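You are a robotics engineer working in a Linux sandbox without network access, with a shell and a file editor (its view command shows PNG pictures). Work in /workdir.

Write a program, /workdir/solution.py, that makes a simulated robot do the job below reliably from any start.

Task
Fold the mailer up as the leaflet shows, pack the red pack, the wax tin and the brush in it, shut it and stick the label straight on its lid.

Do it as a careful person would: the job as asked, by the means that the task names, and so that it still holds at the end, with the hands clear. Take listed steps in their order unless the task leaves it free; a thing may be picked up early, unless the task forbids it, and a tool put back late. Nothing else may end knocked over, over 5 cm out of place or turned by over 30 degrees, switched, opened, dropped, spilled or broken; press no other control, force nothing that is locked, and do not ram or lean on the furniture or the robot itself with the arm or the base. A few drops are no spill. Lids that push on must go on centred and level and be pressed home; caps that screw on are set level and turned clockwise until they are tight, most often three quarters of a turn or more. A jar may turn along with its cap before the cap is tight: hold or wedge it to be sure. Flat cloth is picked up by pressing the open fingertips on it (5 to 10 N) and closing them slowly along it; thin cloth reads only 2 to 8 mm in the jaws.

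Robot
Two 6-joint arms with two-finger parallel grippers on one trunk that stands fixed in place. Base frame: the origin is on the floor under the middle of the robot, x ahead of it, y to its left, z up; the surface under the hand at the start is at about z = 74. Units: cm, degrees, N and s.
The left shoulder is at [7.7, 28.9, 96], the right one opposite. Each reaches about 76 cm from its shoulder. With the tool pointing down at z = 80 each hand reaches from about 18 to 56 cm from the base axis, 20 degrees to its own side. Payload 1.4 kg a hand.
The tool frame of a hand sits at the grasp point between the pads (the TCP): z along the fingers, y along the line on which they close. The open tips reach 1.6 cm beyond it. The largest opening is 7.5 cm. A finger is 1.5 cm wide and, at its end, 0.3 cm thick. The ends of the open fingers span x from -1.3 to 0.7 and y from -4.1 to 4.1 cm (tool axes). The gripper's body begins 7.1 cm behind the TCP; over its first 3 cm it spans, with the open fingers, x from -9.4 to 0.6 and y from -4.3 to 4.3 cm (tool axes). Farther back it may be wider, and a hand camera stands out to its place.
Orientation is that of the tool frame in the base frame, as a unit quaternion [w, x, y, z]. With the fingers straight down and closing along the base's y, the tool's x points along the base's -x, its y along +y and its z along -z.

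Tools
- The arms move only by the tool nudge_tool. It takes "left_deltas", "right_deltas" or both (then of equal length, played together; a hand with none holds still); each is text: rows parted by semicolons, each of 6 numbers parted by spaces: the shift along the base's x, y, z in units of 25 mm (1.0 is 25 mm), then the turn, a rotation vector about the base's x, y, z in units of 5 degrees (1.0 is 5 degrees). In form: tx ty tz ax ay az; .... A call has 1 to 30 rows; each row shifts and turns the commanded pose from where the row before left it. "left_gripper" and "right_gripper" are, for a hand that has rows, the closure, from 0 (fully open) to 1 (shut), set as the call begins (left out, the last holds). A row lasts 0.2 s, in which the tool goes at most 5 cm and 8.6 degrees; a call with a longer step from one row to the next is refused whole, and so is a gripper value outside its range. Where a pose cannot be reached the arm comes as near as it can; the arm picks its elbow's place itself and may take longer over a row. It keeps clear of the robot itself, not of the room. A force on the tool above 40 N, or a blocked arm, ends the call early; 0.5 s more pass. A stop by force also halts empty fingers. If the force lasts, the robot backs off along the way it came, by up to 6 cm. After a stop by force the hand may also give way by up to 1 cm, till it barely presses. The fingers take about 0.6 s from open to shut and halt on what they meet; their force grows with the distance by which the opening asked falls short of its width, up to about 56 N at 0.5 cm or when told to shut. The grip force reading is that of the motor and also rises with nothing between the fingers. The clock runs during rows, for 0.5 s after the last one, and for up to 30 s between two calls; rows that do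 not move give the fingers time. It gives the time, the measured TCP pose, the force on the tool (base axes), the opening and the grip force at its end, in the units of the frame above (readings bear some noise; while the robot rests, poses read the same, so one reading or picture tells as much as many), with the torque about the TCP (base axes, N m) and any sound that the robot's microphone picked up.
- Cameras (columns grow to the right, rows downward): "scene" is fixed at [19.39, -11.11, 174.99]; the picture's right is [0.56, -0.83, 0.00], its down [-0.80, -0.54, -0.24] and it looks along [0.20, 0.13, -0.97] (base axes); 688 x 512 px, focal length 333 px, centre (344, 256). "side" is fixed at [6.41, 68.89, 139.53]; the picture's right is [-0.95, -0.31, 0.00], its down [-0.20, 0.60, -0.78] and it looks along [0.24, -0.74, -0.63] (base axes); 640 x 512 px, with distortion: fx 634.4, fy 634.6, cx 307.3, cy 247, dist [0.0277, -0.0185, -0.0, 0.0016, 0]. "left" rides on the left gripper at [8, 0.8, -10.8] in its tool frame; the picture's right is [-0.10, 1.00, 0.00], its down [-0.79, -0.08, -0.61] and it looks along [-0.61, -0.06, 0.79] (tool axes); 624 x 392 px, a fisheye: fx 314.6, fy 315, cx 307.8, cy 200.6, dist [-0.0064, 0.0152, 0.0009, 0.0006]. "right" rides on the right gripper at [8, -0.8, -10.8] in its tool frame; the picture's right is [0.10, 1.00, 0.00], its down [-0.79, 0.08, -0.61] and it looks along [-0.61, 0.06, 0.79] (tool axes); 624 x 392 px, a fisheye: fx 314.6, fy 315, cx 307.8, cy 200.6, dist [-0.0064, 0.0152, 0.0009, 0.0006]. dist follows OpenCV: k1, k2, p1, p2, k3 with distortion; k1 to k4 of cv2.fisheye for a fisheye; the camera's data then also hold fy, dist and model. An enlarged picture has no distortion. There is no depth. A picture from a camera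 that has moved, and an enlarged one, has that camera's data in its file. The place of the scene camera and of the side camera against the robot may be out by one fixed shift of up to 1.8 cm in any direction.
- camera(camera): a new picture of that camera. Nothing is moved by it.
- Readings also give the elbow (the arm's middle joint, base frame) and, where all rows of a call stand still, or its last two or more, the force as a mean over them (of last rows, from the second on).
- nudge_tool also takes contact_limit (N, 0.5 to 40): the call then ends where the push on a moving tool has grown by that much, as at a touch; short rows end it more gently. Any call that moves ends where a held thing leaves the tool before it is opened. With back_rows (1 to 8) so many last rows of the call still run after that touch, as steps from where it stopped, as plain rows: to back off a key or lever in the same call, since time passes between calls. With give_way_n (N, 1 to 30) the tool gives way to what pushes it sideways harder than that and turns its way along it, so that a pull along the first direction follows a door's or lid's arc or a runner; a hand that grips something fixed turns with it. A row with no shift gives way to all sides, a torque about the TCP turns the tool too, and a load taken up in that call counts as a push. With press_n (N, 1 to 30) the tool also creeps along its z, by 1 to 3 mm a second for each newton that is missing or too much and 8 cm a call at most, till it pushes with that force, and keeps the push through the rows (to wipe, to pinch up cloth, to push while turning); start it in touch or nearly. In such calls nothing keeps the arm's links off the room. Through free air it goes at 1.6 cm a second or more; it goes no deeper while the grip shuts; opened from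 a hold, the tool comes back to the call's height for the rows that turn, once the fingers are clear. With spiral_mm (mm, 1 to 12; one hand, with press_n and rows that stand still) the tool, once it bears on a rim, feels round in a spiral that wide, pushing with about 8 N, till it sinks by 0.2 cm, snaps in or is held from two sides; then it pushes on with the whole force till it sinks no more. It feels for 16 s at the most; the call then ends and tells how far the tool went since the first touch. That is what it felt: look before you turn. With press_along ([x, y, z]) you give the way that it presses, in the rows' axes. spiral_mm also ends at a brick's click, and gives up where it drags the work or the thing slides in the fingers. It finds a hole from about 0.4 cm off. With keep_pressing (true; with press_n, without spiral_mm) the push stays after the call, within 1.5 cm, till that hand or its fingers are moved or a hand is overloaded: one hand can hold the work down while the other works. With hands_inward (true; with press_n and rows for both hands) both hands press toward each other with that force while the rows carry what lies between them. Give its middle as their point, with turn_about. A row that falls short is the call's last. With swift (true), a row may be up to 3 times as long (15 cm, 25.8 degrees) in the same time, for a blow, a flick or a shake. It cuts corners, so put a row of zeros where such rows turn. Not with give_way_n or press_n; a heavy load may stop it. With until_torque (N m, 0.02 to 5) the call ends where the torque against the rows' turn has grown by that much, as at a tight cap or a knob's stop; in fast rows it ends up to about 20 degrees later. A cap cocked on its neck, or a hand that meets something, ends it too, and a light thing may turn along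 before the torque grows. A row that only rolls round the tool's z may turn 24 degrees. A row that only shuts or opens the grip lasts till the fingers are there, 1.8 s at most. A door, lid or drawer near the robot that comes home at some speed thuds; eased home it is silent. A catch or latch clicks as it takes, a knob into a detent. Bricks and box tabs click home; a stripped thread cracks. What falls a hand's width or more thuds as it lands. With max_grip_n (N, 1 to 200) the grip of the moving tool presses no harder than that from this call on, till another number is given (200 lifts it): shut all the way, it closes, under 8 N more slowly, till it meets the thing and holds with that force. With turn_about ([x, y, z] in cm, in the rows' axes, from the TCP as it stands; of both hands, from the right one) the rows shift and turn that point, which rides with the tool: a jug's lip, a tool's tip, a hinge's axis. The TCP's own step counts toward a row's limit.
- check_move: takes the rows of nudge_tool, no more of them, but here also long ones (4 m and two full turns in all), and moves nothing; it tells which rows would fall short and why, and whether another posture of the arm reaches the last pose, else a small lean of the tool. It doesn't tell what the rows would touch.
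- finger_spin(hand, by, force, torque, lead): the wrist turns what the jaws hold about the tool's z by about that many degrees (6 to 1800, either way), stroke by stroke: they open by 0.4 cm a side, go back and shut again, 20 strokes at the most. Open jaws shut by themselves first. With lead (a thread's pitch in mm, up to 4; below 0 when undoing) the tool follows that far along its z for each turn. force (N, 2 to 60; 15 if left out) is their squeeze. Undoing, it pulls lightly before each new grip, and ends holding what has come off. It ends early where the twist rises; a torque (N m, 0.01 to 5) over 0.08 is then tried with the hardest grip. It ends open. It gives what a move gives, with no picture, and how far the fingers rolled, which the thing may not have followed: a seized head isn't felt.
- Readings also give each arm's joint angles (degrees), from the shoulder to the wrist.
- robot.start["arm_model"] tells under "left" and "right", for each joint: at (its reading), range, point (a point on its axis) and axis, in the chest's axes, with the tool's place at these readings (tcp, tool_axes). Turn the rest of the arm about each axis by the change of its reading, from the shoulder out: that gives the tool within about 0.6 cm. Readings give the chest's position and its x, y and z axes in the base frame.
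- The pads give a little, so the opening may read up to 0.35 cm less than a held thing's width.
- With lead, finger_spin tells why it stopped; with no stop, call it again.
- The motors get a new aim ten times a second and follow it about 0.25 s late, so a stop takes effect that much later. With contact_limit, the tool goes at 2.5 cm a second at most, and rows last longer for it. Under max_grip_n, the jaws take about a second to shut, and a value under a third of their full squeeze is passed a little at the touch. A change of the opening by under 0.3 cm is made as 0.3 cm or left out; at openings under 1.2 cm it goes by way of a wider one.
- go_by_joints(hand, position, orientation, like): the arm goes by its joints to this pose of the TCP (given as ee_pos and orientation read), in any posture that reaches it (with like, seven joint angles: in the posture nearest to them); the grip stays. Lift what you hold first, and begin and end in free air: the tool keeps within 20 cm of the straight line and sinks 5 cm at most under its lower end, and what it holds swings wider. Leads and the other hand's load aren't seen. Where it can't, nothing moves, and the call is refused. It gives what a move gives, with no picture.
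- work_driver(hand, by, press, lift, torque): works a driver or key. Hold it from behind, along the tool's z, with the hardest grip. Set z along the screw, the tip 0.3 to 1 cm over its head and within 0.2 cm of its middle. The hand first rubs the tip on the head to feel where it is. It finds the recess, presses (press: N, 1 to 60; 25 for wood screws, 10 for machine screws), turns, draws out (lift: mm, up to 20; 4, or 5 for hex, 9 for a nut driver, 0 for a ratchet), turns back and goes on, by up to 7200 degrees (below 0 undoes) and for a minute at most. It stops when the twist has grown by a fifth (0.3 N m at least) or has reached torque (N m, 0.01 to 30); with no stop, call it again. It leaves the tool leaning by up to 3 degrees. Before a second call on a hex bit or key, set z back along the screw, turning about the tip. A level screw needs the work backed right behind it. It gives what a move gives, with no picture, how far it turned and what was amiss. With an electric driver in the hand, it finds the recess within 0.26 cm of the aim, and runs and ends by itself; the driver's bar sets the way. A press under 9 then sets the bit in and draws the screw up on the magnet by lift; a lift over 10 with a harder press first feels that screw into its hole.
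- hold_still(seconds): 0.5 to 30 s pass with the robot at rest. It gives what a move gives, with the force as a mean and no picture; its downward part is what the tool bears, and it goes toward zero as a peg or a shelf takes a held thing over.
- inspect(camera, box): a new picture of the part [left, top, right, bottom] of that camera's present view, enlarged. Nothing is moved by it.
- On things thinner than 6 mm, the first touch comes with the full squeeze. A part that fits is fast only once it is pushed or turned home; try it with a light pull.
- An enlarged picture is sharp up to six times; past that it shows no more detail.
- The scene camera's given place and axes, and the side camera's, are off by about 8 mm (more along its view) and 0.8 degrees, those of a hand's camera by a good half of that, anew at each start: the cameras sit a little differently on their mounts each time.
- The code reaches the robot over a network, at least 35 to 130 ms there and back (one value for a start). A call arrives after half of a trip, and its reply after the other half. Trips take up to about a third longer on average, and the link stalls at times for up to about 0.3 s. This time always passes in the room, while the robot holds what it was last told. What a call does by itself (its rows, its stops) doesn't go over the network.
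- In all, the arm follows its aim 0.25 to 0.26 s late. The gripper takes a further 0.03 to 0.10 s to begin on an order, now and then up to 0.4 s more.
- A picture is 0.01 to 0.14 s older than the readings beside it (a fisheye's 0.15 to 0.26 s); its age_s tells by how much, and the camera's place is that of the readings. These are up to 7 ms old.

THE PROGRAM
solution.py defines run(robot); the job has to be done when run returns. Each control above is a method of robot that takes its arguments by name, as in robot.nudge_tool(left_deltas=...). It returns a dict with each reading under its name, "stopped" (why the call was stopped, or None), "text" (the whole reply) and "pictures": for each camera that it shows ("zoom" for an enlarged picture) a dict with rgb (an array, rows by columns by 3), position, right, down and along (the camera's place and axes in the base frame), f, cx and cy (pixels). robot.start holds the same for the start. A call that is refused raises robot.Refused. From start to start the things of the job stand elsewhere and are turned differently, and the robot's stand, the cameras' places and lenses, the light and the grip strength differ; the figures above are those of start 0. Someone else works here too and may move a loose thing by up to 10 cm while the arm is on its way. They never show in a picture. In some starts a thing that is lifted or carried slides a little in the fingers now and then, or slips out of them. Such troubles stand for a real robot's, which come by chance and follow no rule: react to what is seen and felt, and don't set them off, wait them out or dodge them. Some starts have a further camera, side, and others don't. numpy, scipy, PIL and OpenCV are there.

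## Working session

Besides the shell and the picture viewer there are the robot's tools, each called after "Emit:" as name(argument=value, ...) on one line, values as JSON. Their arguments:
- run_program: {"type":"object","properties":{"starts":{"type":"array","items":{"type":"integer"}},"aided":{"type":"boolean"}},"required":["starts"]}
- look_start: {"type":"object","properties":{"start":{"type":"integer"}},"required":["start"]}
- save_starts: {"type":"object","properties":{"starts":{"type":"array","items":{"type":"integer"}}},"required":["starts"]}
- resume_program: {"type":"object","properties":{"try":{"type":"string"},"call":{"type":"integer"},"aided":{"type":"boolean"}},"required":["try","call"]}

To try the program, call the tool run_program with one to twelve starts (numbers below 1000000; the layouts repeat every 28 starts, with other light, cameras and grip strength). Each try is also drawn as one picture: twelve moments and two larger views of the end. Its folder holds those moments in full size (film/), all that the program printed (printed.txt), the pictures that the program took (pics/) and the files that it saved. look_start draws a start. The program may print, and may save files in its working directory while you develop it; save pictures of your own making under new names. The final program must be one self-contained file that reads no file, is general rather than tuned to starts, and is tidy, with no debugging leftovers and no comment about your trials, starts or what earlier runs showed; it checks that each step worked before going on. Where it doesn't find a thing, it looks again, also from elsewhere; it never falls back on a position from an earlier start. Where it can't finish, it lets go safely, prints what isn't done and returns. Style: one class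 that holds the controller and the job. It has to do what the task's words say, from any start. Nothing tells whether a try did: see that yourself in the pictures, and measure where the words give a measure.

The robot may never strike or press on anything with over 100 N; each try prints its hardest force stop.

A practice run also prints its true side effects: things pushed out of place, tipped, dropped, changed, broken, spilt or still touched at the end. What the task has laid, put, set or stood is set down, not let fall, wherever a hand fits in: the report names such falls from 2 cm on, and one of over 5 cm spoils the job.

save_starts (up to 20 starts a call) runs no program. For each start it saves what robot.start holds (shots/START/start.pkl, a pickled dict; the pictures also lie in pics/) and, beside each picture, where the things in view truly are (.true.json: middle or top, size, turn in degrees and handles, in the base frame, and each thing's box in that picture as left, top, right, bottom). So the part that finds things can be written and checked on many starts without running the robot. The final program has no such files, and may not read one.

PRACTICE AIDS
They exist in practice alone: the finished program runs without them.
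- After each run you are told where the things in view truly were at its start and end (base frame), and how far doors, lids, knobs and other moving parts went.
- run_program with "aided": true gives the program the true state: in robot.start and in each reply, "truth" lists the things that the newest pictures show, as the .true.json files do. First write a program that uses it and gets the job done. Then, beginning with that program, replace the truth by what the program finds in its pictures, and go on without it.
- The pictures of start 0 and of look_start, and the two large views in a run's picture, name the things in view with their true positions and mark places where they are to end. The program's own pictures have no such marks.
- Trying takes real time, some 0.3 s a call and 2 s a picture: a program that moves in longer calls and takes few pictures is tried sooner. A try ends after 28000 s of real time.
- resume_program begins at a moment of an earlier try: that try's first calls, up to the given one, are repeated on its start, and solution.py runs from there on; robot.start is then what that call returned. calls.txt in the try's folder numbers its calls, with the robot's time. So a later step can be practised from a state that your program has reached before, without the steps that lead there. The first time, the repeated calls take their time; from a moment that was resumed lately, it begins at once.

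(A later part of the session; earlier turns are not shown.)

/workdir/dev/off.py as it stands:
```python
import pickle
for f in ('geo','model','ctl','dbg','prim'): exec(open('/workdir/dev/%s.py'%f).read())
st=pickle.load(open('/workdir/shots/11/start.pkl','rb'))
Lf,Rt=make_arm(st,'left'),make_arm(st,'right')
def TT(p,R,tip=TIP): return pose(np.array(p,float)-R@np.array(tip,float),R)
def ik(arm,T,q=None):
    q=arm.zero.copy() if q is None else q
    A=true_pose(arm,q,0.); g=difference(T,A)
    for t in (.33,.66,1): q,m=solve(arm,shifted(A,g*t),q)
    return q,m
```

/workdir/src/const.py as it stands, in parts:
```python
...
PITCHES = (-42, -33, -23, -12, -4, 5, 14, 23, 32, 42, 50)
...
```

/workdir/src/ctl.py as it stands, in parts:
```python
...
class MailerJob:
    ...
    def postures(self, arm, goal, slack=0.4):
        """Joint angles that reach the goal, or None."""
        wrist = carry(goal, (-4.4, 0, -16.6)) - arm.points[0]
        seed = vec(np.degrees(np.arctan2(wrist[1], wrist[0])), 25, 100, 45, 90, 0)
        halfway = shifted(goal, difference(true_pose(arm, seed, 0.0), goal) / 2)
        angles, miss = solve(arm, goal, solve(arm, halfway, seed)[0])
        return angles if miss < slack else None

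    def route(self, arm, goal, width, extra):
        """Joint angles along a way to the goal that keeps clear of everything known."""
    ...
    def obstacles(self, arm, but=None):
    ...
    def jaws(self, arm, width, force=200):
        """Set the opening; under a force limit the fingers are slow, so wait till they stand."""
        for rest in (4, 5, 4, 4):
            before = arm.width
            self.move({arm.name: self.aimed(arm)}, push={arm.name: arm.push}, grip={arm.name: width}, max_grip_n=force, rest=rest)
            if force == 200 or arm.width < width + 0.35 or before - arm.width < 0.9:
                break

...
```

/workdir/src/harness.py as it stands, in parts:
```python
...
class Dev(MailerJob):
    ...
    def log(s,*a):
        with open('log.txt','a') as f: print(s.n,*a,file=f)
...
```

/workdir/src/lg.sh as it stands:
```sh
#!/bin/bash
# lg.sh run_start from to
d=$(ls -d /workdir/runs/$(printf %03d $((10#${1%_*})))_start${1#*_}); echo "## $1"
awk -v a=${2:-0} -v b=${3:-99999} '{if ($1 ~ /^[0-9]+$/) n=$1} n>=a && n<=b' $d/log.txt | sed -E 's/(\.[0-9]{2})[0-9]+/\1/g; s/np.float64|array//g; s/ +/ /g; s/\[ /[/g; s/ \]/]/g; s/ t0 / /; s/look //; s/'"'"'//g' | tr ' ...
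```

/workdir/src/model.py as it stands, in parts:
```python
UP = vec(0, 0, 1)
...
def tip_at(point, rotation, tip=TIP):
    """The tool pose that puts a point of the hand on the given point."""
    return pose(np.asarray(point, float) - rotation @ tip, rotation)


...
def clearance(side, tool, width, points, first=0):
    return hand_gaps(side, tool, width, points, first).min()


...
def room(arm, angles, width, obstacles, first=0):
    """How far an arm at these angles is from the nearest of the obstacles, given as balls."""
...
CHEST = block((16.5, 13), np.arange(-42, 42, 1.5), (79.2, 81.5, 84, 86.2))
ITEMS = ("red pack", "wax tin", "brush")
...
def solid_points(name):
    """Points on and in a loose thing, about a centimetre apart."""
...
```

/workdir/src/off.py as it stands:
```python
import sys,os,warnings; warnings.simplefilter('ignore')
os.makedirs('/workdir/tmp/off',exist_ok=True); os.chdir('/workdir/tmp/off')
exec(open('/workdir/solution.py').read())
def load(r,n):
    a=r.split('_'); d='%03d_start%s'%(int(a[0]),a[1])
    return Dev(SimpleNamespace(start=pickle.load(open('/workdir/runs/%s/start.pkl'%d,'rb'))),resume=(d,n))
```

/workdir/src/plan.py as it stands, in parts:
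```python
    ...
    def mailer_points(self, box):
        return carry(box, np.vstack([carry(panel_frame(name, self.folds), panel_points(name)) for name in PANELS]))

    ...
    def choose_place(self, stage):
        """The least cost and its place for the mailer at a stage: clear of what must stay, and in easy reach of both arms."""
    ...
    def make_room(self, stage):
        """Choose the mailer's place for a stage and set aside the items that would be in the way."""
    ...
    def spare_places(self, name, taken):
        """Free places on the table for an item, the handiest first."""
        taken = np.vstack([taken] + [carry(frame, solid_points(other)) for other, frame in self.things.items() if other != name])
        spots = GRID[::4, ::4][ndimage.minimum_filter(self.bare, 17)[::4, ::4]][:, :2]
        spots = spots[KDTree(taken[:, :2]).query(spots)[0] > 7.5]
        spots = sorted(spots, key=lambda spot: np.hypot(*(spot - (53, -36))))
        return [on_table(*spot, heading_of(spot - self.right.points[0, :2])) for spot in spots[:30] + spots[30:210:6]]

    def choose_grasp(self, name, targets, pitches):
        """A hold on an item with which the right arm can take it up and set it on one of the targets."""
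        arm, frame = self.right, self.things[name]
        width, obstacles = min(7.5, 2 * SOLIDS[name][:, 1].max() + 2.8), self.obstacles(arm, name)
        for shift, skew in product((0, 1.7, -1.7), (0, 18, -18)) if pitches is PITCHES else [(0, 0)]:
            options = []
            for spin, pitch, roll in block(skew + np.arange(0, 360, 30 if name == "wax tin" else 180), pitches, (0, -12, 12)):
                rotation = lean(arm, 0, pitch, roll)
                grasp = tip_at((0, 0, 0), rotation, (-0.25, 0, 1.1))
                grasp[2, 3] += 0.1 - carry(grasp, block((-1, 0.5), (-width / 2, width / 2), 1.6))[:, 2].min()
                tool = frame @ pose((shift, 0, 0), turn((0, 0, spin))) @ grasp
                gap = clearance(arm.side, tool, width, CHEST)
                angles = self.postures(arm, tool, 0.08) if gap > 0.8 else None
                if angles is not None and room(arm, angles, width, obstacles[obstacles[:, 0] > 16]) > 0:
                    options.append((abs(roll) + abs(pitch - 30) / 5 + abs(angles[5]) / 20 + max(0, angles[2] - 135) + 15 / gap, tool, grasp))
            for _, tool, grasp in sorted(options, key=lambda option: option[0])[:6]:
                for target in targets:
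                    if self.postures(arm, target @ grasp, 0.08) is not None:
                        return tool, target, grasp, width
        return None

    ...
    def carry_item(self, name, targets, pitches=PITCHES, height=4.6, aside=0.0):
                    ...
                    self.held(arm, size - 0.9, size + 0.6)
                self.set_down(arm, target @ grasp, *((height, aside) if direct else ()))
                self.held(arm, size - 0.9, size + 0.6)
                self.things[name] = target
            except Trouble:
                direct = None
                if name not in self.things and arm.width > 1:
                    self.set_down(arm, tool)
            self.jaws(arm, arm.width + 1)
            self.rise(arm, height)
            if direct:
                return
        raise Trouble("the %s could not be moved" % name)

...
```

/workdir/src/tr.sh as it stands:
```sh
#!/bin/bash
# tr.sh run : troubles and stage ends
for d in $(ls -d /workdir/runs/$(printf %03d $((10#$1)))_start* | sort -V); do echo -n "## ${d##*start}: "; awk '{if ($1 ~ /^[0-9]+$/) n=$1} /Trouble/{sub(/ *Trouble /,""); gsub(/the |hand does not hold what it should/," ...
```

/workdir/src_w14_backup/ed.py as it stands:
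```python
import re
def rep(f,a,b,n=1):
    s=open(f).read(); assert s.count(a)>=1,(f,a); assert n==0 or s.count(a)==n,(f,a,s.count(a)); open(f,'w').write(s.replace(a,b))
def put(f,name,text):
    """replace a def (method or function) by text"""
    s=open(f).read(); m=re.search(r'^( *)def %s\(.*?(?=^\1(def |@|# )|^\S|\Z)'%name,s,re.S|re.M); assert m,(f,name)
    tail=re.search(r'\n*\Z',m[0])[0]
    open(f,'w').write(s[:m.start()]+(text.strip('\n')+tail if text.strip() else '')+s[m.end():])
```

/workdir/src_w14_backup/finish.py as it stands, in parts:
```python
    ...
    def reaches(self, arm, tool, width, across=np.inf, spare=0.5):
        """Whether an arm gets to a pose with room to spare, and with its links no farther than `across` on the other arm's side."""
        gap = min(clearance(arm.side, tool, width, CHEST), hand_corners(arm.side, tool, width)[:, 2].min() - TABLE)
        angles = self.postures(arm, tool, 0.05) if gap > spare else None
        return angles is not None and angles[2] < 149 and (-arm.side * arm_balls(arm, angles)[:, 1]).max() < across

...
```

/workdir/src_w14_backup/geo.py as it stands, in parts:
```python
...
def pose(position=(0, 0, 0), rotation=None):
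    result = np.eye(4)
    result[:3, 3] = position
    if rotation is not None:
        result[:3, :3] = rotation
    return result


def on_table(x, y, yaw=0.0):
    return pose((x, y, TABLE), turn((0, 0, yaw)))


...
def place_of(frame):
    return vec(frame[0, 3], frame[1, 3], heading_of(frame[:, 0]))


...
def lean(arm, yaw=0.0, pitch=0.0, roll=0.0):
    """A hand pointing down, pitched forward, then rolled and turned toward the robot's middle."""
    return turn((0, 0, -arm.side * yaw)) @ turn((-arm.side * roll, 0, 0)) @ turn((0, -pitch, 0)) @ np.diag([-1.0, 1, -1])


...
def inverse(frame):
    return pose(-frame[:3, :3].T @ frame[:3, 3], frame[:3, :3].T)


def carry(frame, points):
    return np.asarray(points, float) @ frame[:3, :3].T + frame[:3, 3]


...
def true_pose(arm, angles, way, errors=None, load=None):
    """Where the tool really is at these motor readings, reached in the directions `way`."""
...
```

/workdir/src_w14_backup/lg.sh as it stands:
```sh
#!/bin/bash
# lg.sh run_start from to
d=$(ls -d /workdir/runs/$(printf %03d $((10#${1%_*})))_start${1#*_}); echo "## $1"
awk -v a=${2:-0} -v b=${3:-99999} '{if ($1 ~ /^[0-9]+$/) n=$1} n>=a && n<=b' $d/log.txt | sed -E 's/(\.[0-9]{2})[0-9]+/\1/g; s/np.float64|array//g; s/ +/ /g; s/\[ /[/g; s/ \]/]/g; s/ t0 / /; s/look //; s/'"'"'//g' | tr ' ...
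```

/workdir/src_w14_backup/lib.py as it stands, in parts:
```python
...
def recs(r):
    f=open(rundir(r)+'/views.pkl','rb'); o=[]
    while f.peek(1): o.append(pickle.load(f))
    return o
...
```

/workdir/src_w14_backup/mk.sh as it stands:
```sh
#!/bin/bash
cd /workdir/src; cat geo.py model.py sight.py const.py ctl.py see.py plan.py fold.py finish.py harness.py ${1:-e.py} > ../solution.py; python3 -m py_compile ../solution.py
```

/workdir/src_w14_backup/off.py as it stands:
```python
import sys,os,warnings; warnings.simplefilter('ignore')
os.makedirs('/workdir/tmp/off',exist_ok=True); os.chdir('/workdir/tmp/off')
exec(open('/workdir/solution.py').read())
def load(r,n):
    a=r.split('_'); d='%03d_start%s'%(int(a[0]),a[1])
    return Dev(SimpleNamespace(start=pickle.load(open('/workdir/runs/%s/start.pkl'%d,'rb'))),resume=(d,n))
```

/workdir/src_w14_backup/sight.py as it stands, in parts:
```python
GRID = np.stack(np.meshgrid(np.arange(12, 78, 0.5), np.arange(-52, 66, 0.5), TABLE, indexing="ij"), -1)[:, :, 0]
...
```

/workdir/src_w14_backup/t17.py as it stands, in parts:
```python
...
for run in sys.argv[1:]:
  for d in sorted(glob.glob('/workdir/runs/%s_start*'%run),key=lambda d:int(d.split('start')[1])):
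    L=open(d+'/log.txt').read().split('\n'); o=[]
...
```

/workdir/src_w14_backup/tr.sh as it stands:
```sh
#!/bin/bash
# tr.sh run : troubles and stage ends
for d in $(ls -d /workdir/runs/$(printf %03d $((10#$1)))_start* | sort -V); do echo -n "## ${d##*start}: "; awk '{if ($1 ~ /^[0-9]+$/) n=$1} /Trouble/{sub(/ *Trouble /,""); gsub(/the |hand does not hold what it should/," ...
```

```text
truly, at the start (base frame, cm): mailer middle [30.0, 9.5, 74.1], turned -110.0 degrees; red pack middle [18.6, -20.7, 74.8], turned -38.0 degrees; mailer inside top [30.4, 9.4, 74.3], turned -110.0 degrees; wax tin middle [48.5, -14.6, 74.8], turned -97.0 degrees; brush middle [33.6, -24.1, 74.9], turned -30.0 degrees; label middle [26.0, 44.2, 81.5], turned -85.0 degrees; mailer left outer wall middle [34.5, 21.8, 74.1], turned to -0.0 degrees (shut 90.0, open 0.0); mailer front wall middle [21.8, 12.5, 74.1], turned to 0.0 degrees (shut 90.0, open 0.0); mailer right inner wall middle [23.2, -9.2, 74.1], turned to 0.0 degrees (shut 90.0, open 0.0); mailer left front ear middle [26.0, 23.8, 74.1], turned to -0.0 degrees (shut 90.0, open 0.0); mailer right wall top middle [24.4, -5.9, 74.1], turned to 0.0 degrees (shut 90.0, open 0.0); mailer back wall middle [38.3, 6.5, 74.1], turned to -0.0 degrees (shut 90.0, open 0.0); mailer left wall top middle [35.7, 25.0, 74.1], turned to 0.0 degrees (shut 90.0, open 0.0); mailer right outer wall middle [25.6, -2.7, 74.1], turned to -0.0 degrees (shut 90.0, open 0.0); mailer left back ear middle [42.3, 17.9, 74.1], turned to 0.0 degrees (shut 90.0, open 0.0); mailer right back ear middle [34.1, -4.7, 74.1], turned to 0.0 degrees (shut 90.0, open 0.0)
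truly, at the end (base frame, cm): mailer middle [43.8, -6.1, 74.1], turned -111.0 degrees; red pack middle [46.1, -1.5, 75.1], turned -110.0 degrees; mailer inside top [44.2, -6.2, 74.3], turned -111.0 degrees; wax tin middle [44.4, -6.1, 75.1], turned -137.0 degrees; brush middle [42.1, -10.8, 75.2], turned -111.0 degrees; label middle [43.9, -6.1, 80.4], turned -110.0 degrees; label feeder middle [30.1, 44.6, 77.7], turned -85.0 degrees; mailer right wall top middle [40.5, -15.0, 80.5], turned to 86.9 degrees (shut 90.0, open 0.0); mailer right outer wall middle [40.4, -15.3, 77.3], turned to 89.6 degrees (shut 90.0, open 0.0); mailer right back ear middle [43.4, -16.1, 77.1], turned to 89.5 degrees (shut 90.0, open 0.0); mailer right inner wall middle [40.6, -14.6, 77.4], turned to 92.5 degrees (shut 90.0, open 0.0); mailer right front ear middle [37.5, -13.9, 77.2], turned to 89.8 degrees (shut 90.0, open 0.0); mailer right lid wing middle [41.0, -13.8, 78.0], turned to 103.2 degrees (shut 90.0, open 0.0); mailer lid middle [43.9, -6.1, 80.2], turned to 91.2 degrees (shut 90.0, open 0.0); mailer back wall middle [49.1, -8.1, 77.3], turned to 91.2 degrees (shut 90.0, open 0.0); mailer tuck flap middle [38.8, -4.2, 77.2], turned to 88.4 degrees (shut 90.0, open 0.0)
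truly, parts that move: mailer left outer wall turns from 90 (shut) to 0 (open) degrees: -0 at the start, -0 to 90.5 on the way, 89.6 at the end; mailer front wall turns from 90 (shut) to 0 (open) degrees: 0 at the start, 0 to 143.8 on the way, 89.2 at the end; mailer right inner wall turns from 90 (shut) to 0 (open) degrees: 0 at the start, 0 to 110.7 on the way, 92.5 at the end; mailer left front ear turns from 90 (shut) to 0 (open) degrees: -0 at the start, -20.1 to 172 on the way, 89.5 at the end; mailer right wall top turns from 90 (shut) to 0 (open) degrees: 0 at the start, 0 to 99.1 on the way, 86.9 at the end; mailer back wall turns from 90 (shut) to 0 (open) degrees: -0 at the start, -0 to 92.4 on the way, 91.2 at the end; mailer left wall top turns from 90 (shut) to 0 (open) degrees: 0 at the start, 0 to 99.6 on the way, 92.3 at the end; mailer right outer wall turns from 90 (shut) to 0 (open) degrees: -0 at the start, -0 to 90.5 on the way, 89.6 at the end
957 2058
{'nudge_tool': 1770.6, 'camera': 117.5, 'inspect': 30.8, 'go_by_joints': 61.5} 69

start 54: the program ran to its end; ended at 1367 s after 773 calls; force stops 0; side effects: none; picture: runs/139_start54/film.png
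truly, at the start (base frame, cm): mailer middle [32.8, -0.8, 74.1], turned -68.0 degrees; red pack middle [28.3, -28.5, 74.8], turned 61.0 degrees; mailer inside top [33.1, -0.7, 74.3], turned -68.0 degrees; wax tin middle [61.6, -11.3, 74.8], turned -90.0 degrees; brush middle [53.3, -14.6, 74.9], turned -59.0 degrees; label middle [53.6, 35.7, 81.5], turned -109.0 degrees; mailer left outer wall middle [27.8, 11.2, 74.1], turned to -0.0 degrees (shut 90.0, open 0.0); mailer left back ear middle [36.2, 13.6, 74.1], turned to 0.0 degrees (shut 90.0, open 0.0); mailer left wall top middle [26.5, 14.4, 74.1], turned to 0.0 degrees (shut 90.0, open 0.0); mailer back wall middle [40.9, 2.5, 74.1], turned to -0.0 degrees (shut 90.0, open 0.0); mailer left front ear middle [20.2, 7.0, 74.1], turned to -0.0 degrees (shut 90.0, open 0.0); mailer left inner wall middle [25.2, 17.6, 74.1], turned to 0.0 degrees (shut 90.0, open 0.0); mailer front wall middle [24.6, -4.2, 74.1], turned to 0.0 degrees (shut 90.0, open 0.0); mailer right front ear middle [29.3, -15.2, 74.1], turned to -0.0 degrees (shut 90.0, open 0.0); mailer left lid wing middle [44.7, 16.0, 74.1], turned to 0.0 degrees (shut 90.0, open 0.0); mailer lid middle [48.9, 5.8, 74.1], turned to -0.0 degrees (shut 90.0, open 0.0)
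truly, at the end (base frame, cm): mailer middle [40.3, -6.5, 74.1], turned -88.0 degrees; red pack middle [40.2, -1.2, 75.1], turned 95.0 degrees; wax tin middle [41.0, -6.0, 75.1], turned -103.0 degrees; brush middle [40.1, -11.3, 75.2], turned -89.0 degrees; label middle [40.7, -6.4, 80.4], turned -87.0 degrees; mailer right wall top middle [40.5, -16.1, 80.5], turned to 81.7 degrees (shut 90.0, open 0.0); mailer right front ear middle [37.3, -16.1, 77.2], turned to 89.5 degrees (shut 90.0, open 0.0); mailer right outer wall middle [40.5, -16.4, 77.3], turned to 89.6 degrees (shut 90.0, open 0.0); mailer right inner wall middle [40.5, -15.7, 77.5], turned to 97.6 degrees (shut 90.0, open 0.0); mailer right lid wing middle [40.6, -14.7, 78.0], turned to 103.3 degrees (shut 90.0, open 0.0); label feeder middle [57.4, 34.4, 77.7], turned -110.0 degrees; mailer right back ear middle [43.6, -16.0, 77.1], turned to 89.5 degrees (shut 90.0, open 0.0); mailer lid middle [40.3, -6.5, 80.2], turned to 91.2 degrees (shut 90.0, open 0.0); mailer front wall middle [34.6, -6.7, 77.3], turned to 89.2 degrees (shut 90.0, open 0.0); mailer tuck flap middle [34.9, -6.7, 77.2], turned to 88.4 degrees (shut 90.0, open 0.0); mailer back wall middle [45.8, -6.4, 77.3], turned to 91.2 degrees (shut 90.0, open 0.0)
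truly, parts that move: mailer left outer wall turns from 90 (shut) to 0 (open) degrees: -0 at the start, -0 to 90.5 on the way, 89.6 at the end; mailer left back ear turns from 90 (shut) to 0 (open) degrees: 0 at the start, -0.1 to 170.3 on the way, 89.5 at the end; mailer left wall top turns from 90 (shut) to 0 (open) degrees: 0 at the start, 0 to 99.6 on the way, 84.4 at the end; mailer back wall turns from 90 (shut) to 0 (open) degrees: -0 at the start, -0 to 91.2 on the way, 91.2 at the end; mailer left front ear turns from 90 (shut) to 0 (open) degrees: -0 at the start, -42.8 to 172 on the way, 89.5 at the end; mailer left inner wall turns from 90 (shut) to 0 (open) degrees: 0 at the start, 0 to 104.3 on the way, 94.9 at the end; mailer front wall turns from 90 (shut) to 0 (open) degrees: 0 at the start, 0 to 150.5 on the way, 89.2 at the end; mailer right front ear turns from 90 (shut) to 0 (open) degrees: -0 at the start, -42.8 to 172 on the way, 89.5 at the end
773 1718
{'nudge_tool': 1471.8, 'camera': 101.2, 'inspect': 23.3, 'go_by_joints': 48.5} 60

start 58: the program ran to its end; ended at 1970 s after 1097 calls; force stops 1, the hardest at 44 N; side effects: none; picture: runs/139_start58/film.png
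truly, at the start (base frame, cm): mailer middle [24.8, 12.3, 74.1], turned -113.0 degrees; red pack middle [29.4, -16.7, 74.8], turned -43.0 degrees; mailer inside top [25.1, 12.2, 74.3], turned -113.0 degrees; wax tin middle [42.6, -23.7, 74.8], turned 136.0 degrees; brush middle [41.1, -14.4, 74.9], turned -37.0 degrees; label middle [39.7, 36.9, 81.5], turned -61.0 degrees; mailer right lid wing middle [36.6, -4.6, 74.1], turned to 0.0 degrees (shut 90.0, open 0.0); mailer right back ear middle [28.1, -2.1, 74.1], turned to 0.0 degrees (shut 90.0, open 0.0); mailer right inner wall middle [17.1, -6.0, 74.1], turned to 0.0 degrees (shut 90.0, open 0.0); mailer back wall middle [32.9, 8.9, 74.1], turned to -0.0 degrees (shut 90.0, open 0.0); mailer right wall top middle [18.4, -2.9, 74.1], turned to 0.0 degrees (shut 90.0, open 0.0); mailer left back ear middle [37.4, 20.0, 74.1], turned to 0.0 degrees (shut 90.0, open 0.0); mailer right outer wall middle [19.7, 0.3, 74.1], turned to -0.0 degrees (shut 90.0, open 0.0); mailer left outer wall middle [29.8, 24.3, 74.1], turned to -0.0 degrees (shut 90.0, open 0.0); mailer left wall top middle [31.2, 27.5, 74.1], turned to 0.0 degrees (shut 90.0, open 0.0); mailer front wall middle [16.7, 15.7, 74.1], turned to 0.0 degrees (shut 90.0, open 0.0)
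truly, at the end (base frame, cm): mailer middle [42.3, -6.1, 74.1], turned -89.0 degrees; red pack middle [42.5, -0.9, 75.1], turned -90.0 degrees; mailer inside top [42.7, -6.1, 74.3], turned -89.0 degrees; wax tin middle [42.8, -5.8, 75.1], turned 136.0 degrees; brush middle [42.4, -11.1, 75.2], turned -89.0 degrees; label middle [43.3, -5.7, 80.4], turned -88.0 degrees; label feeder middle [43.2, 38.8, 77.7], turned -61.0 degrees; mailer right wall top middle [42.5, -15.6, 80.5], turned to 86.8 degrees (shut 90.0, open 0.0); mailer right outer wall middle [42.5, -15.9, 77.3], turned to 89.6 degrees (shut 90.0, open 0.0); mailer right inner wall middle [42.5, -15.2, 77.4], turned to 92.6 degrees (shut 90.0, open 0.0); mailer right lid wing middle [42.5, -14.2, 78.0], turned to 103.3 degrees (shut 90.0, open 0.0); mailer right back ear middle [45.6, -15.5, 77.1], turned to 89.5 degrees (shut 90.0, open 0.0); mailer lid middle [42.3, -6.1, 80.2], turned to 91.2 degrees (shut 90.0, open 0.0); mailer front wall middle [36.6, -6.2, 77.3], turned to 89.2 degrees (shut 90.0, open 0.0); mailer tuck flap middle [36.9, -6.2, 77.2], turned to 88.4 degrees (shut 90.0, open 0.0); mailer left wall top middle [42.0, 3.4, 80.5], turned to 85.5 degrees (shut 90.0, open 0.0)
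truly, parts that move: mailer right lid wing turns from 90 (shut) to 0 (open) degrees: 0 at the start, -0.2 to 172 on the way, 103.3 at the end; mailer right back ear turns from 90 (shut) to 0 (open) degrees: 0 at the start, 0 to 167.4 on the way, 89.5 at the end; mailer right inner wall turns from 90 (shut) to 0 (open) degrees: 0 at the start, 0 to 105.6 on the way, 92.6 at the end; mailer back wall turns from 90 (shut) to 0 (open) degrees: -0 at the start, -0 to 91.2 on the way, 91.2 at the end; mailer right wall top turns from 90 (shut) to 0 (open) degrees: 0 at the start, 0 to 99.5 on the way, 86.8 at the end; mailer left back ear turns from 90 (shut) to 0 (open) degrees: 0 at the start, 0 to 171.6 on the way, 89.5 at the end; mailer right outer wall turns from 90 (shut) to 0 (open) degrees: -0 at the start, -0 to 90.5 on the way, 89.6 at the end; mailer left outer wall turns from 90 (shut) to 0 (open) degrees: -0 at the start, -0 to 90.5 on the way, 89.6 at the end
1097 2280
{'nudge_tool': 1919.2, 'camera': 154.6, 'inspect': 35.6, 'go_by_joints': 70.5, 'tr': 5} 89
```

```bash
cd /workdir/src; ./tr.sh 139; ./lg.sh 139_74 540 700; ./lg.sh 139_53 800 920
```

```text
## 35: 63 MEASURING|89 FINDING|328 no clear way for left arm to [38. 18. 78.] travel|555 FOLDING|620 PACKING|730 SHUTTING|802 LABELLING|
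## 38: 63 MEASURING|89 FINDING|447 FOLDING|506 right carry_item|545 PACKING|658 SHUTTING|745 LABELLING|
## 43: 63 MEASURING|89 FINDING|481 FOLDING|567 PACKING|678 SHUTTING|744 LABELLING|
## 47: 63 MEASURING|89 FINDING|667 FOLDING|757 PACKING|865 SHUTTING|955 LABELLING|
## 53: 63 MEASURING|89 FINDING|430 no clear way for left arm to [42. 9. 77.] travel|667 FOLDING|752 PACKING|864 lid is not shut retry|886 lid is not shut retry|908 lid is not shut retry|
## 54: 63 MEASURING|89 FINDING|512 FOLDING|598 PACKING|705 SHUTTING|771 LABELLING|
## 56: 63 MEASURING|89 FINDING|604 FOLDING|709 PACKING|819 SHUTTING|891 LABELLING|
## 58: 63 MEASURING|89 FINDING|435 stopped in row 5 (right hand): force on tool pas..send|450 STOP 98.0 35.0 [insist step sweep_front go move]|477 no clear way for left arm to [44. 11. 77.] travel|754 FOLDING|771 right carry_item|799 right carry_item|878 right carry_item|914 PACKING|1027 SHUTTING|1095 LABELLING|
## 64: 63 MEASURING|89 FINDING|415 left arm cannot reach [40. -5. 77.] [ 39. 89. ..go|676 FOLDING|762 PACKING|867 lid is not shut retry|889 lid is not shut retry|914 SHUTTING|990 LABELLING|
## 74: 63 MEASURING|89 FINDING|529 right hand out of reach, approached as far as ar..send|529 STOP 110.0 161.0 [arrange make_room carry_item set_down travel]|531 right hand out of reach, approached as far as ar..send|531 STOP 110.0 161.0 [arrange make_room carry_item set_down travel]|533 right hand out of reach, approached as far as ar..send|533 STOP 110.0 161.0 [arrange make_room carry_item set_down travel]|567 right hand out of reach, approached as far as ar..send|567 STOP 110.0 161.0 [arrange make_room carry_item set_down travel]|569 right hand out of reach, approached as far as ar..send|569 STOP 110.0 161.0 [arrange make_room carry_item set_down travel]|571 right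 hand out of reach, approached as far as ar..send|571 STOP 110.0 161.0 [arrange make_room carry_item set_down travel]|603 right hand out of reach, approached as far as ar..send|603 STOP 110.0 160.0 [arrange make_room carry_item set_down travel]|605 right hand out of reach, approached as far as ar..send|605 STOP 110.0 161.0 [arrange make_room carry_item set_down travel]|607 right hand out of reach, approached as far as ar..send|607 STOP 110.0 161.0 [arrange make_room carry_item set_down travel]|640 right hand out of reach, approached as far as ar..send|640 STOP 110.0 161.0 [arrange make_room carry_item set_down travel]|642 right hand out of reach, approached as far as ar..send|642 STOP 110.0 161.0 [arrange make_room carry_item set_down travel]|644 right hand out of reach, approached as far as ar..send|644 STOP 110.0 161.0 [arrange make_room carry_item set_down travel]|676 right hand out of reach, approached as far as ar..send|676 STOP 110.0 160.0 [arrange make_room carry_item set_down travel]|678 right hand out of reach, approached as far as ar..send|678 STOP 110.0 160.0 [arrange make_room carry_item set_down travel]|680 right hand out of reach, approached as far as ar..send|
## 83: 63 MEASURING|89 FINDING|620 FOLDING|704 PACKING|813 SHUTTING|885 LABELLING|
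## 85: 63 MEASURING|89 FINDING|391 mailer cannot be made out look|589 FOLDING|692 PACKING|799 SHUTTING|871 LABELLING|
## 139_74
550 SHORT e arm can row 9 (row 9: the arm would meet the other arm; short by 0.8 cm and 3.0 degrees)|560 there wax tin 0.79 [0.1 0.1]|562 table [-0.3 -0.1 -0.1]|565 held right 4.86|567 SHORT can row 12 (row 12: the arm would meet the robots body; short by 1.6 cm and 1.0 degrees)| Trouble right hand out of reach, approached as far as the arm can row 12 (row 12: the arm would meet the rob send|567 STOP 110.0 161.0 [arrange, make_room, carry_item, set_down, travel]|569 SHORT rm can row 1 (row 1: the arm would meet the robots body; short by 1.8 cm and 1.0 degrees)| Trouble right hand out of reach, approached as far as the arm can row 1 (row 1: the arm would meet the robot send|569 STOP 110.0 161.0 [arrange, make_room, carry_item, set_down, travel]|571 SHORT rm can row 1 (row 1: the arm would meet the robots body; short by 1.9 cm and 1.0 degrees)| Trouble right hand out of reach, approached as far as the arm can row 1 (row 1: the arm would meet the robot send|571 STOP 110.0 161.0 [arrange, make_room, carry_item, set_down, travel]|596 there wax tin 0.8 [0.2 0.1]|598 table [-0.2 -0. -0.1]|601 held right 4.9|603 SHORT can row 12 (row 12: the arm would meet the robots body; short by 1.8 cm and 2.0 degrees)| Trouble right hand out of reach, approached as far as the arm can row 12 (row 12: the arm would meet the rob send|603 STOP 110.0 160.0 [arrange, make_room, carry_item, set_down, travel]|605 SHORT rm can row 1 (row 1: the arm would meet the robots body; short by 1.8 cm and 2.0 degrees)| Trouble right hand out of reach, approached as far as the arm can row 1 (row 1: the arm would meet the robot send|605 STOP 110.0 161.0 [arrange, make_room, carry_item,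 set_down, travel]|607 SHORT rm can row 1 (row 1: the arm would meet the robots body; short by 2.0 cm and 3.0 degrees)| Trouble right hand out of reach, approached as far as the arm can row 1 (row 1: the arm would meet the robot send|607 STOP 110.0 161.0 [arrange, make_room, carry_item, set_down, travel]|633 there wax tin 0.81 [0.2 0.1]|635 table [-0.3 0.1 -0.2]|638 held right 4.89|640 SHORT can row 12 (row 12: the arm would meet the robots body; short by 1.5 cm and 1.0 degrees)| Trouble right hand out of reach, approached as far as the arm can row 12 (row 12: the arm would meet the rob send|640 STOP 110.0 161.0 [arrange, make_room, carry_item, set_down, travel]|642 SHORT rm can row 1 (row 1: the arm would meet the robots body; short by 1.7 cm and 2.0 degrees)| Trouble right hand out of reach, approached as far as the arm can row 1 (row 1: the arm would meet the robot send|642 STOP 110.0 161.0 [arrange, make_room, carry_item, set_down, travel]|644 SHORT rm can row 1 (row 1: the arm would meet the robots body; short by 1.7 cm and 2.0 degrees)| Trouble right hand out of reach, approached as far as the arm can row 1 (row 1: the arm would meet the robot send|644 STOP 110.0 161.0 [arrange, make_room, carry_item, set_down, travel]|669 there wax tin 0.81 [0.2 0.1]|671 table [-0.1 0.1 -0.1]|674 held right 4.86|676 SHORT can row 12 (row 12: the arm would meet the robots body; short by 1.8 cm and 2.0 degrees)| Trouble right hand out of reach, approached as far as the arm can row 12 (row 12: the arm would meet the rob send|676 STOP 110.0 160.0 [arrange, make_room, carry_item, set_down, travel]|678 SHORT rm can row 1 (row 1: the arm would meet the robots body; short by 1.8 cm and 2.0 degrees)| Trouble right hand out of reach, approached as far as the arm can row 1 (row 1: the arm would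 meet the robot send|678 STOP 110.0 160.0 [arrange, make_room, carry_item, set_down, travel]|680 SHORT rm can row 1 (row 1: the arm would meet the robots body; short by 1.9 cm and 3.0 degrees)| Trouble right hand out of reach, approached as far as the arm can row 1 (row 1: the arm would meet the robot send|
## 139_53
805 [37.7 -4.1 -2.] RLW=172 TF=32|807 held right 0.48|811 [39.9 -3.3 8.] BW=91 L=49 s0.82 L?53/49 TF?19/32|823 [40.6 -3.8 7.] L=51 TF=55 s0.83 TF?50/55|823 held right 0.48|827 [40.6 -3.8 7.] s0.84|844 [40.9 -4. 5.] L=69 TF=104 TF?100/104|856 gap 1.23|864 [40.8 -4.4 4.] LLW=102 L=80 RLW=103 TF=98| Trouble the lid is not shut retry|875 [40.8 -4.4 4.] |878 gap 1.31|886 [40.8 -4.4 4.] LLW=104| Trouble the lid is not shut retry|897 [40.8 -4.4 4.] |900 gap 1.24|908 [40.8 -4.4 4.] LLW=107| Trouble the lid is not shut retry|
```

```bash
cd /workdir/src && cat > t28.py <<'E'
from lib import *
for d in sorted(glob.glob('/workdir/runs/%s_start*'%sys.argv[1])):
    r=d.split('/')[-1].replace('start','')
    st={}
    for x in recs(r):
        if x['tbox'] is None or x['folds']['left outer wall']<80 or x['folds']['lid']>40 or x['asked'] is None or x['name']!='right': continue
        P=[]
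        for n in ITEMS:
            t=x['fresh'].get(n)
            if t:
                p=place_of(inverse(x['tbox'])@on_table(*t['centre'][:2],t['yaw']+90))
                if abs(p[0])<5 and abs(p[1])<9: P.append('%.1f %.1f%s'%(p[0],p[1],'' if n=='wax tin' else ' %d'%round((p[2]+90)%180-90)))
        if P: st.setdefault(len(P),P)
    print(r,' | '.join('; '.join(v) for v in st.values()))
E
python3 t28.py 139; python3 t28.py 137
```

```text
139_35 0.5 4.2 0 | 0.6 5.3 -6; 0.8 -0.3 | 0.7 5.5 -6; 1.0 0.5; 0.4 -4.8 -1
139_38 0.2 4.0 2 | 0.6 5.3 -2; 0.3 -0.4 | 0.5 5.3 -1; 0.4 0.6; 0.2 -4.8 -1
139_43 0.4 4.0 2 | 0.5 4.9 -1; 0.5 -0.9 | 0.5 5.2 -1; 0.7 0.5; 0.3 -4.8 -2
139_47 0.5 4.0 2 | 0.6 4.9 1; 0.6 -1.0 | 0.7 5.1 0; 0.8 0.3; 0.3 -4.8 -1
139_53 0.4 4.1 1 | 0.3 4.9 -1; 0.4 -0.9 | 0.2 5.8 4; 0.7 0.6; -0.4 -4.8 -2
139_54 0.2 4.1 3 | 0.3 4.8 1; 0.6 -1.0 | 0.5 5.2 2; 1.1 0.4; 0.1 -4.8 -2
139_56 0.6 4.2 1 | 0.6 4.7 -1; 0.2 -0.9 | 0.6 5.3 -2; 0.5 0.4; 0.2 -4.9 -1
139_58 0.6 4.7 1 | 0.7 5.1 -2; 0.8 -0.5 | 0.8 5.2 -2; 1.1 0.4; 0.5 -4.8 -1
139_64 0.2 4.1 2 | 0.3 4.5 2; 0.5 -0.3 | 0.3 5.6 6; 0.8 0.6; 0.3 -4.8 -1
139_74 
139_83 0.3 4.0 2 | 0.4 4.7 1; -0.2 -1.1 | 0.4 5.2 0; 0.2 0.5; 0.1 -4.8 -1
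139_85 0.5 4.0 1 | 0.6 4.9 -1; 0.8 -0.7 | 0.6 5.2 0; 1.1 0.5; -0.3 -4.8 0
137_28 -0.0 4.1 2 | 0.2 5.1 1; 0.3 -0.7 | 0.2 5.3 2; 0.5 0.5; -0.0 -4.8 -1
137_33 -0.3 4.3 1 | -0.1 5.0 1; 0.5 -0.8 | -0.2 5.3 2; 0.8 0.5; 0.5 -4.7 -1
137_36 0.3 4.0 0 | 0.4 4.4 1; 0.4 -0.4 | 0.6 5.5 -1; 0.8 0.7; -0.0 -4.8 -1
137_41 0.4 4.1 2 | 0.5 5.2 -4; 0.4 -0.6 | 0.5 5.3 -4; 0.7 0.5; 0.7 -4.9 -1
137_42 0.3 4.1 3 | 0.4 4.7 1; 0.3 -1.0 | 0.5 5.2 1; 0.7 0.5; -0.0 -4.7 -1
137_44 0.3 4.1 2 | 0.3 4.8 -1; 0.2 -0.9 | 0.5 5.3 1; 0.5 0.5; 0.1 -4.7 -1
137_49 0.1 4.0 0 | 0.3 4.9 -1; 0.7 -0.9 | 0.4 5.2 0; 0.9 0.5; 0.0 -4.8 -2
137_50 -0.2 4.1 3 | -0.0 4.8 2; 0.6 -1.0 | 0.0 5.2 5; 1.0 0.4; 0.2 -4.8 -1
137_52 0.2 4.1 2 | 0.3 4.9 1; 0.0 -0.9 | 0.4 5.3 1; 0.4 0.6; 0.2 -4.7 0
137_55 
137_57 0.3 4.3 3 | 0.5 4.9 2; 0.7 -0.9 | 0.5 5.2 3; 1.1 0.5; 0.3 -4.8 -1
137_79 0.5 4.1 0 | 0.6 4.9 -3; 0.3 -0.8 | 0.7 5.2 -1; 0.6 0.4; 0.6 -4.9 0
```

```bash
cd /workdir/src && ./lg.sh 139_74 89 552; ls ../runs/139_start74/state*.pkl | sed 's/.*state//' | sort -n | tail -8 | tr '\n' ' '; cat > t29.py <<'E'
exec(open('/workdir/src/off.py').read())
s=load('139_74',int(sys.argv[1])); a=s.right
print(place_of(s.box),place_of(s.things['wax tin']), s.choose_place('right side'))
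p=s.choose_grasp('wax tin',s.spare_places('wax tin',s.mailer_points(s.box)),PITCHES)
tool,target,grasp,w=p
print(s.postures(a,tool),place_of(target),s.postures(a,target@grasp))
T=pose(1.5*UP)@tool@pose(-3.5*UP); a.aim=a.angles=s.postures(a,T); a.width=4.9; del s.things['wax tin']
for q in s.route(a,pose(4.6*UP)@target@grasp,None,.4)[::2]: print(q.round(),true_pose(a,q,0.)[:3,3].round(1),round(room(a,q,4.9,s.obstacles(a)),1))
print(a.limits.T)
E

```

```text
## 139_74
89 DONE finding the things|93 there wax tin 0.78 [0. 0.]|95 table [-0.1 0.1 -0.2]|98 held right 4.89|102 held right 4.89|109 there brush 0.64 [-0.2 0.]|111 table [-0.3 0. -0.1]|114 held right 3.33|118 held right 3.33|124 there red pack 0.92 [0.1 0.2]|126 table [-0.1 -0.1 0.1]|129 held right 4.39|135 held right 4.39|151 slid [32. -6.3 0.]|156 [31. -7.6 5.] |164 touch -0.75 -0.66 0.23|165 nip left back ear -0.60|174 [30.8 -7.4 4.] LBE=15|189 [30.8 -7.4 4.] LBE=94|198 touch -0.75 -0.68 0.22|199 nip right back ear -0.76|208 [30.7 -7.5 5.] RBE=14|222 [30.7 -7.5 5.] RBE=93|235 slid [33. 2.3 0.]|240 [33.7 0.2 0.] |248 [33.7 0.2 0.] |251 level 16.42|251 held right 0.21|260 [33.5 0. -1.] BW=24 RBE=88|269 [33.5 0. -1.] |272 level 43.28|272 held right 0.21|281 [33.3 -0.1 -1.] BW=33|296 slid [41. -4.3 10.]|301 [40.7 -3.3 10.] |309 touch -0.75 -0.51 0.20|311 touch -0.93 -0.73 0.18|312 nip front wall -0.61|321 [41.2 -3.2 10.] BW=31 FW=14|331 slid [35.7 1.3 10.]|336 [37.5 1. 10.] |344 [37.5 1. 10.] |347 level 31.07|347 held right 0.21|356 [37.3 0.9 9.] BW=35|369 slid [41. -4.3 10.]|374 [42.3 -3.8 10.] |403 [40.1 -1.7 5.] BW=32 FW=50 RBE=93|428 [40.8 -2.7 6.] FW=87 LFE=-12 RFE=-12|436 [40.8 -2.7 6.] |439 level 32.36|439 held left 0.21|448 [40.8 -2.7 6.] BW=37 LBE=88|455 held right 0.23|460 held left 0.6|469 [41.7 -2.5 5.]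 LFE=97|477 slid [40.42 -3.56 10.]|482 [42.1 -3.7 13.] |492 slid [39.97 -2.39 10.]|497 [41.2 -3.2 11.] |503 held left 0.23|508 held right 0.49|517 [42.1 -3.2 11.] BW=35 RFE=98|522 there wax tin 0.8 [0.2 0.1]|524 table [-0.2 0.1 -0.2]|527 held right 4.88|529 SHORT can row 12 (row 12: the arm would meet the robots body; short by 1.4 cm and 1.0 degrees)| Trouble right hand out of reach, approached as far as the arm can row 12 (row 12: the arm would meet the rob send|529 STOP 110.0 161.0 [arrange, make_room, carry_item, set_down, travel]|531 SHORT rm can row 1 (row 1: the arm would meet the robots body; short by 1.7 cm and 2.0 degrees)| Trouble right hand out of reach, approached as far as the arm can row 1 (row 1: the arm would meet the robot send|531 STOP 110.0 161.0 [arrange, make_room, carry_item, set_down, travel]|533 SHORT rm can row 1 (row 1: the arm would meet the robots body; short by 1.7 cm and 2.0 degrees)| Trouble right hand out of reach, approached as far as the arm can row 1 (row 1: the arm would meet the robot send|533 STOP 110.0 161.0 [arrange, make_room, carry_item, set_down, travel]|550 SHORT e arm can row 9 (row 9: the arm would meet the other arm; short by 0.8 cm and 3.0 degrees)|
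403.pkl 428.pkl 436.pkl 448.pkl 469.pkl 482.pkl 497.pkl 517.pkl 
```

```bash
cd /workdir/src && python3 t29.py 517; sed -n '527,534p' ../runs/139_start74/calls.txt | cut -c1-200; grep -h "robot's body" ../runs/1[23]*/log.txt | wc -l;  grep -l "robot's body" ../runs/1[23]*/log.txt
```

```text
[42.01 -3.29 11.58] [ 54.   -34.    -4.76] (np.float64(1.0495910247575915), array([42.01, -3.29, 11.58]))
[ -4.1   41.39 105.27  -1.44  92.89  -0.23] [ 52.   -34.    -4.97] [ -4.29  38.3  111.25  -4.28  92.9   -0.22]
[ -4.  32. 109.   4.  93.  -0.] [ 51.4 -33.8  80.2] 4.0
[ -4.  32. 109.   4.  93.  -0.] [ 51.2 -33.9  80.3] 4.0
[[-144.  -84.    6.  -84.    6. -114.]
 [ 169.  114.  171.   84.  174.  114.]]
527 931.3 s nudge_tool
528 933.1 s nudge_tool
529 936.1 s nudge_tool
530 937.0 s nudge_tool
531 937.8 s nudge_tool
532 941.5 s nudge_tool
533 942.6 s nudge_tool
534 944.4 s nudge_tool
22
../runs/128_start9/log.txt
../runs/130_start1/log.txt
../runs/135_start29/log.txt
../runs/137_start57/log.txt
../runs/139_start74/log.txt
```

```bash
cd /workdir/src && cat > t29.py <<'E'
exec(open('/workdir/src/off.py').read())
s=load('139_74',int(sys.argv[1])); a=s.right
def ci(name,targets):
    T=targets(); print(len(T),[tuple(place_of(t)[:2].round().astype(int).tolist()) for t in T[::3]])
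    tool,target,grasp,w=s.choose_grasp(name,T,PITCHES)
    print(s.postures(a,tool),place_of(target),s.postures(a,target@grasp))
s.carry_item=ci
s.make_room('right side')
print(GRID[0,0],GRID[-1,-1],GRID.shape)
B=s.bare[::6,::6]; G=GRID[::6,::6]
if G[0,0,0]==G[1,0,0]: B=B.T; G=G.transpose(1,0,2)
for r,g in zip(B[::-1],G[::-1]): print('%3d'%g[0,0],''.join('.#'[1-int(b)] for b in r[::-1]))
E
python3 t29.py 517; grep -h -A2 "robot's body" ../runs/13[57]*/log.txt | cut -c1-150 | head
```

```text
60 [(76, -46), (74, -52), (24, -26), (24, -24), (24, -22), (24, -20), (20, -30), (20, -26), (20, -22), (22, -16), (22, -14), (16, -16), (16, -8), (66, 18), (12, 6), (76, 20), (66, 26), (60, 30), (74, 30), (20, 28)]
[ -4.1   41.39 105.27  -1.44  92.89  -0.23] [ 24.   -20.    29.05] [ 31.69  -0.55 171.   -22.34  93.19   1.86]
[ 12. -52.  74.] [77.5 65.5 74. ] (132, 236, 3)
 75 ..................#...##.###.##..#.#....
 72 .......................#...#.......#....
 69 ....................###...##.#.....#....
 66 ....................####...####....#....
 63 ...........................####....#....
 60 ...................................#....
 57 ...................................#....
 54 ...................................#....
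 51 ...................................#....
 48 ..........####.....................#....
 45 .........#####.....................#....
 42 ..###......###.....................#..##
 39 #####....###.#.....................#..##
 36 ####......###......................#..##
 33 ####...............................#.###
 30 ...................................#.###
 27 ...................................#.###
 24 ...................................#.###
 21 ...................................#.###
 18 ...................................#.###
 15 #...####.#.....................#####.###
 12 #################..............#########
194 SHORT rm can row 8 (row 8: the arm would meet the robot's body; short by 0.5 cm and 1.0 degrees)
204 look [ 30.4 -11.7 -13. ] t0 LBE=93
213 touch -0.75 -0.5661349209756779 0.26373347022086535
--
188 SHORT rm can row 8 (row 8: the arm would meet the robot's body; short by 0.7 cm and 1.0 degrees)
200 look [ 30.3 -11.9 -13. ] t0 LBE=92
210 slid [ 29.7  -12.03 -10.  ]
```

```bash
cd /workdir/src && cat > p_.py <<'E'
from ed import *
rep('plan.py','''        spots = GRID[::4, ::4][ndimage.minimum_filter(self.bare, 17)[::4, ::4]][:, :2]
        spots = spots[KDTree(taken[:, :2]).query(spots)[0] > 7.5]
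        spots = sorted(spots, key=lambda spot: np.hypot(*(spot - (53, -36))))
''','''        spots = GRID[::4, ::4][ndimage.minimum_filter(ndimage.median_filter(self.bare, 7), 17)[::4, ::4]][:, :2]
        gaps, distances = KDTree(taken[:, :2]).query(spots)[0], np.linalg.norm(spots - self.right.points[0, :2], axis=1)
        costs = np.linalg.norm(spots - (53, -36), axis=1) + 15 * np.maximum(0, 7.5 - gaps)
        spots = [spots[index] for index in np.argsort(costs) if gaps[index] > 5.8 and 22 < distances[index] < 64]
''')
rep('plan.py','''                    if self.postures(arm, target @ grasp, 0.08) is not None:
''','''                    if self.postures(arm, target @ grasp, 0.08) is not None and self.reaches(arm, pose(4.6 * UP) @ target @ grasp, width):
''')
rep('plan.py','''self.jaws(arm, arm.width + 1)
            self.rise''','''self.jaws(arm, arm.width + 0.55)
            self.rise''')
E
python3 p_.py; ./mk.sh; python3 t29.py 517 | head -2; cat > t30.py <<'E'
exec(open('/workdir/src/off.py').read())
import re as _re
for d in sorted(glob.glob('/workdir/runs/13[79]_start*')):
    L=open(d+'/log.txt').read(); m=_re.search(r'(\d+) DONE packing',L)
    if not m: continue
    s=load(d.split('/')[-1].replace('start',''),int(m[1])); a=s.right; o=[]
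    for v in (4.6,-1.8,-5.3):
        T=s.box@pose((.3,v,4.9))@tip_at((0,0,0),lean(a,0,32,0),(-.25,0,1.1))
        o.append('%.0f/%.1f'%(s.postures(a,T)[2],clearance(-1,T,7.5,CHEST)))
    print(d[-2:],place_of(s.box).round().astype(int),*o,end=' | ')
E
python3 t30.py
```

```text
40 [(22, -14), (24, -8), (22, -8), (18, -10), (16, -10), (16, -8), (28, -24), (16, -4), (24, -14), (24, -6), (22, -6), (12, 8), (22, 24), (24, 26)]
[ -4.1   41.39 105.27  -1.44  92.89  -0.23] [26.   14.   65.56] [ 66.78  42.05 102.58  -0.12  92.09   0.91]
28 [38 -3 -3] 100/3.7 115/3.4 123/3.3 | 33 [39 -2 -4] 94/5.1 110/4.7 118/4.6 | 36 [38 -4 -3] 102/4.0 117/3.8 124/3.6 | 41 [39 -3 -4] 98/4.7 114/4.4 121/4.2 | 42 [39 -3 -4] 95/5.1 111/4.7 119/4.6 | 44 [38 -3 -3] 97/3.8 113/3.5 120/3.4 | 49 [39  0 -1] 91/5.1 107/4.9 115/4.8 | 50 [39 -3 -4] 97/4.9 113/4.5 120/4.4 | 52 [39 -3 -3] 100/4.9 115/4.6 123/4.4 | 57 [39 -2  6] 100/4.2 113/4.7 119/5.0 | 79 [39 -6 -3] 107/4.8 121/4.5 127/4.4 | 35 [39 -8 -4] 110/5.0 123/4.7 129/4.5 | 38 [39 -5 -3] 103/4.9 117/4.6 124/4.5 | 43 [38 -3 -3] 103/3.6 118/3.3 126/3.2 | 47 [39 -2 -4] 94/4.9 110/4.6 118/4.5 | 53 [38 -3 -2] 102/3.6 117/3.4 125/3.2 | 54 [38 -2 -3] 99/4.2 115/3.8 123/3.7 | 56 [38 -3 -3] 101/3.8 116/3.6 124/3.4 | 58 [39 -7 -2] 109/4.8 123/4.6 129/4.5 | 64 [38 -3 -3] 102/3.6 117/3.4 124/3.3 | 83 [38 -3 -2] 101/3.8 116/3.6 123/3.5 | 85 [38 -3 -2] 100/3.8 115/3.6 122/3.5 | 
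```

```bash
cd /workdir/src && cat > t31.py <<'E'
exec(open('/workdir/src/off.py').read())
s=load('139_74',517); a=s.right
sp=s.spare_places
def f(name,taken):
    im=np.zeros((*s.bare.shape,3),np.uint8); im[s.bare]=90; im[ndimage.minimum_filter(ndimage.median_filter(s.bare,7),17)]=160
    im=cv2.resize(im,None,fx=3,fy=3,interpolation=0)
    def P(p,c,r=1):
        for q in p: cv2.circle(im,(int((q[1]+52)*6),int((q[0]-12)*6)),r,c,-1)
    P(taken,(0,0,255),2)
    for o,fr in s.things.items(): P(carry(fr,solid_points(o)),(255,0,0))
    T=sp(name,taken); P([t[:3,3] for t in T],(0,255,0),2); cv2.imwrite('/workdir/tmp/a.png',im[::-1,::-1]); return T
s.spare_places=f; s.carry_item=lambda n,t:t()
s.make_room('right side')
E
python3 t31.py; python3 -c "
import cv2,numpy as np
a=cv2.imread('/workdir/tmp/a.png'); b=cv2.imread('/workdir/shots/18/pics/000_scene.png'); b=cv2.resize(b,None,fx=a.shape[0]/b.shape[0],fy=a.shape[0]/b.shape[0]); cv2.imwrite('/workdir/tmp/a.png',np.hstack([a,b]))"; grep -n "def find_leaflet" -A22 sight.py; grep -n "GRID =" sight.py
```

```text
274:def find_leaflet(views, box):
275-    """Where the leaflet stands behind the blank."""
276-    for view in views:
277-        evidence(view, "leaflet")[mailer_mask(view, project(view.picture, view.camera, carry(box, mailer_rims({})[:, 0]))) > 0] = -1
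278-    return fit_solid(views, "leaflet", block(box[0, 3] + np.arange(28, 50, 5), np.arange(-24, 25, 8), (-20, 0, 20)))[0]
279-
280-
281-def find_label(views, frame):
282-    """The pose of the label, seen against the lid near the given frame, or None."""
283-    def placed(terms):
284-        return frame @ about(LABEL[0], (0, terms[3], 0)) @ pose((*terms[:2], 0), turn((0, 0, terms[2])))
285-
286-    def contrast(view, terms):
287-        inner, outer = (solid_mask(view, carry(placed(terms), LABEL + border * np.sign(LABEL))) for border in (0, 0.7))
288-        return cv2.mean(view.card, outer & ~inner)[0] - cv2.mean(view.card, inner)[0]
289-
290-    def score(terms):
291-        return sum(contrast(view, terms) for view in views) - (terms[3] / 80) ** 2
292-
293-    starts = np.pad(block((0, -1.5, 1.5), (0, -1.5, 1.5), (0, -12, 12)), ((0, 0), (0, 1)))
294-    terms = climb(score, max(starts, key=score), (0.6, 0.6, 6, 6), 5)[0]
295-    return placed(terms) if any(contrast(view, terms) > 0.7 for view in views) else None
296-
3:GRID = np.stack(np.meshgrid(np.arange(12, 78, 0.5), np.arange(-52, 66, 0.5), TABLE, indexing="ij"), -1)[:, :, 0]
```

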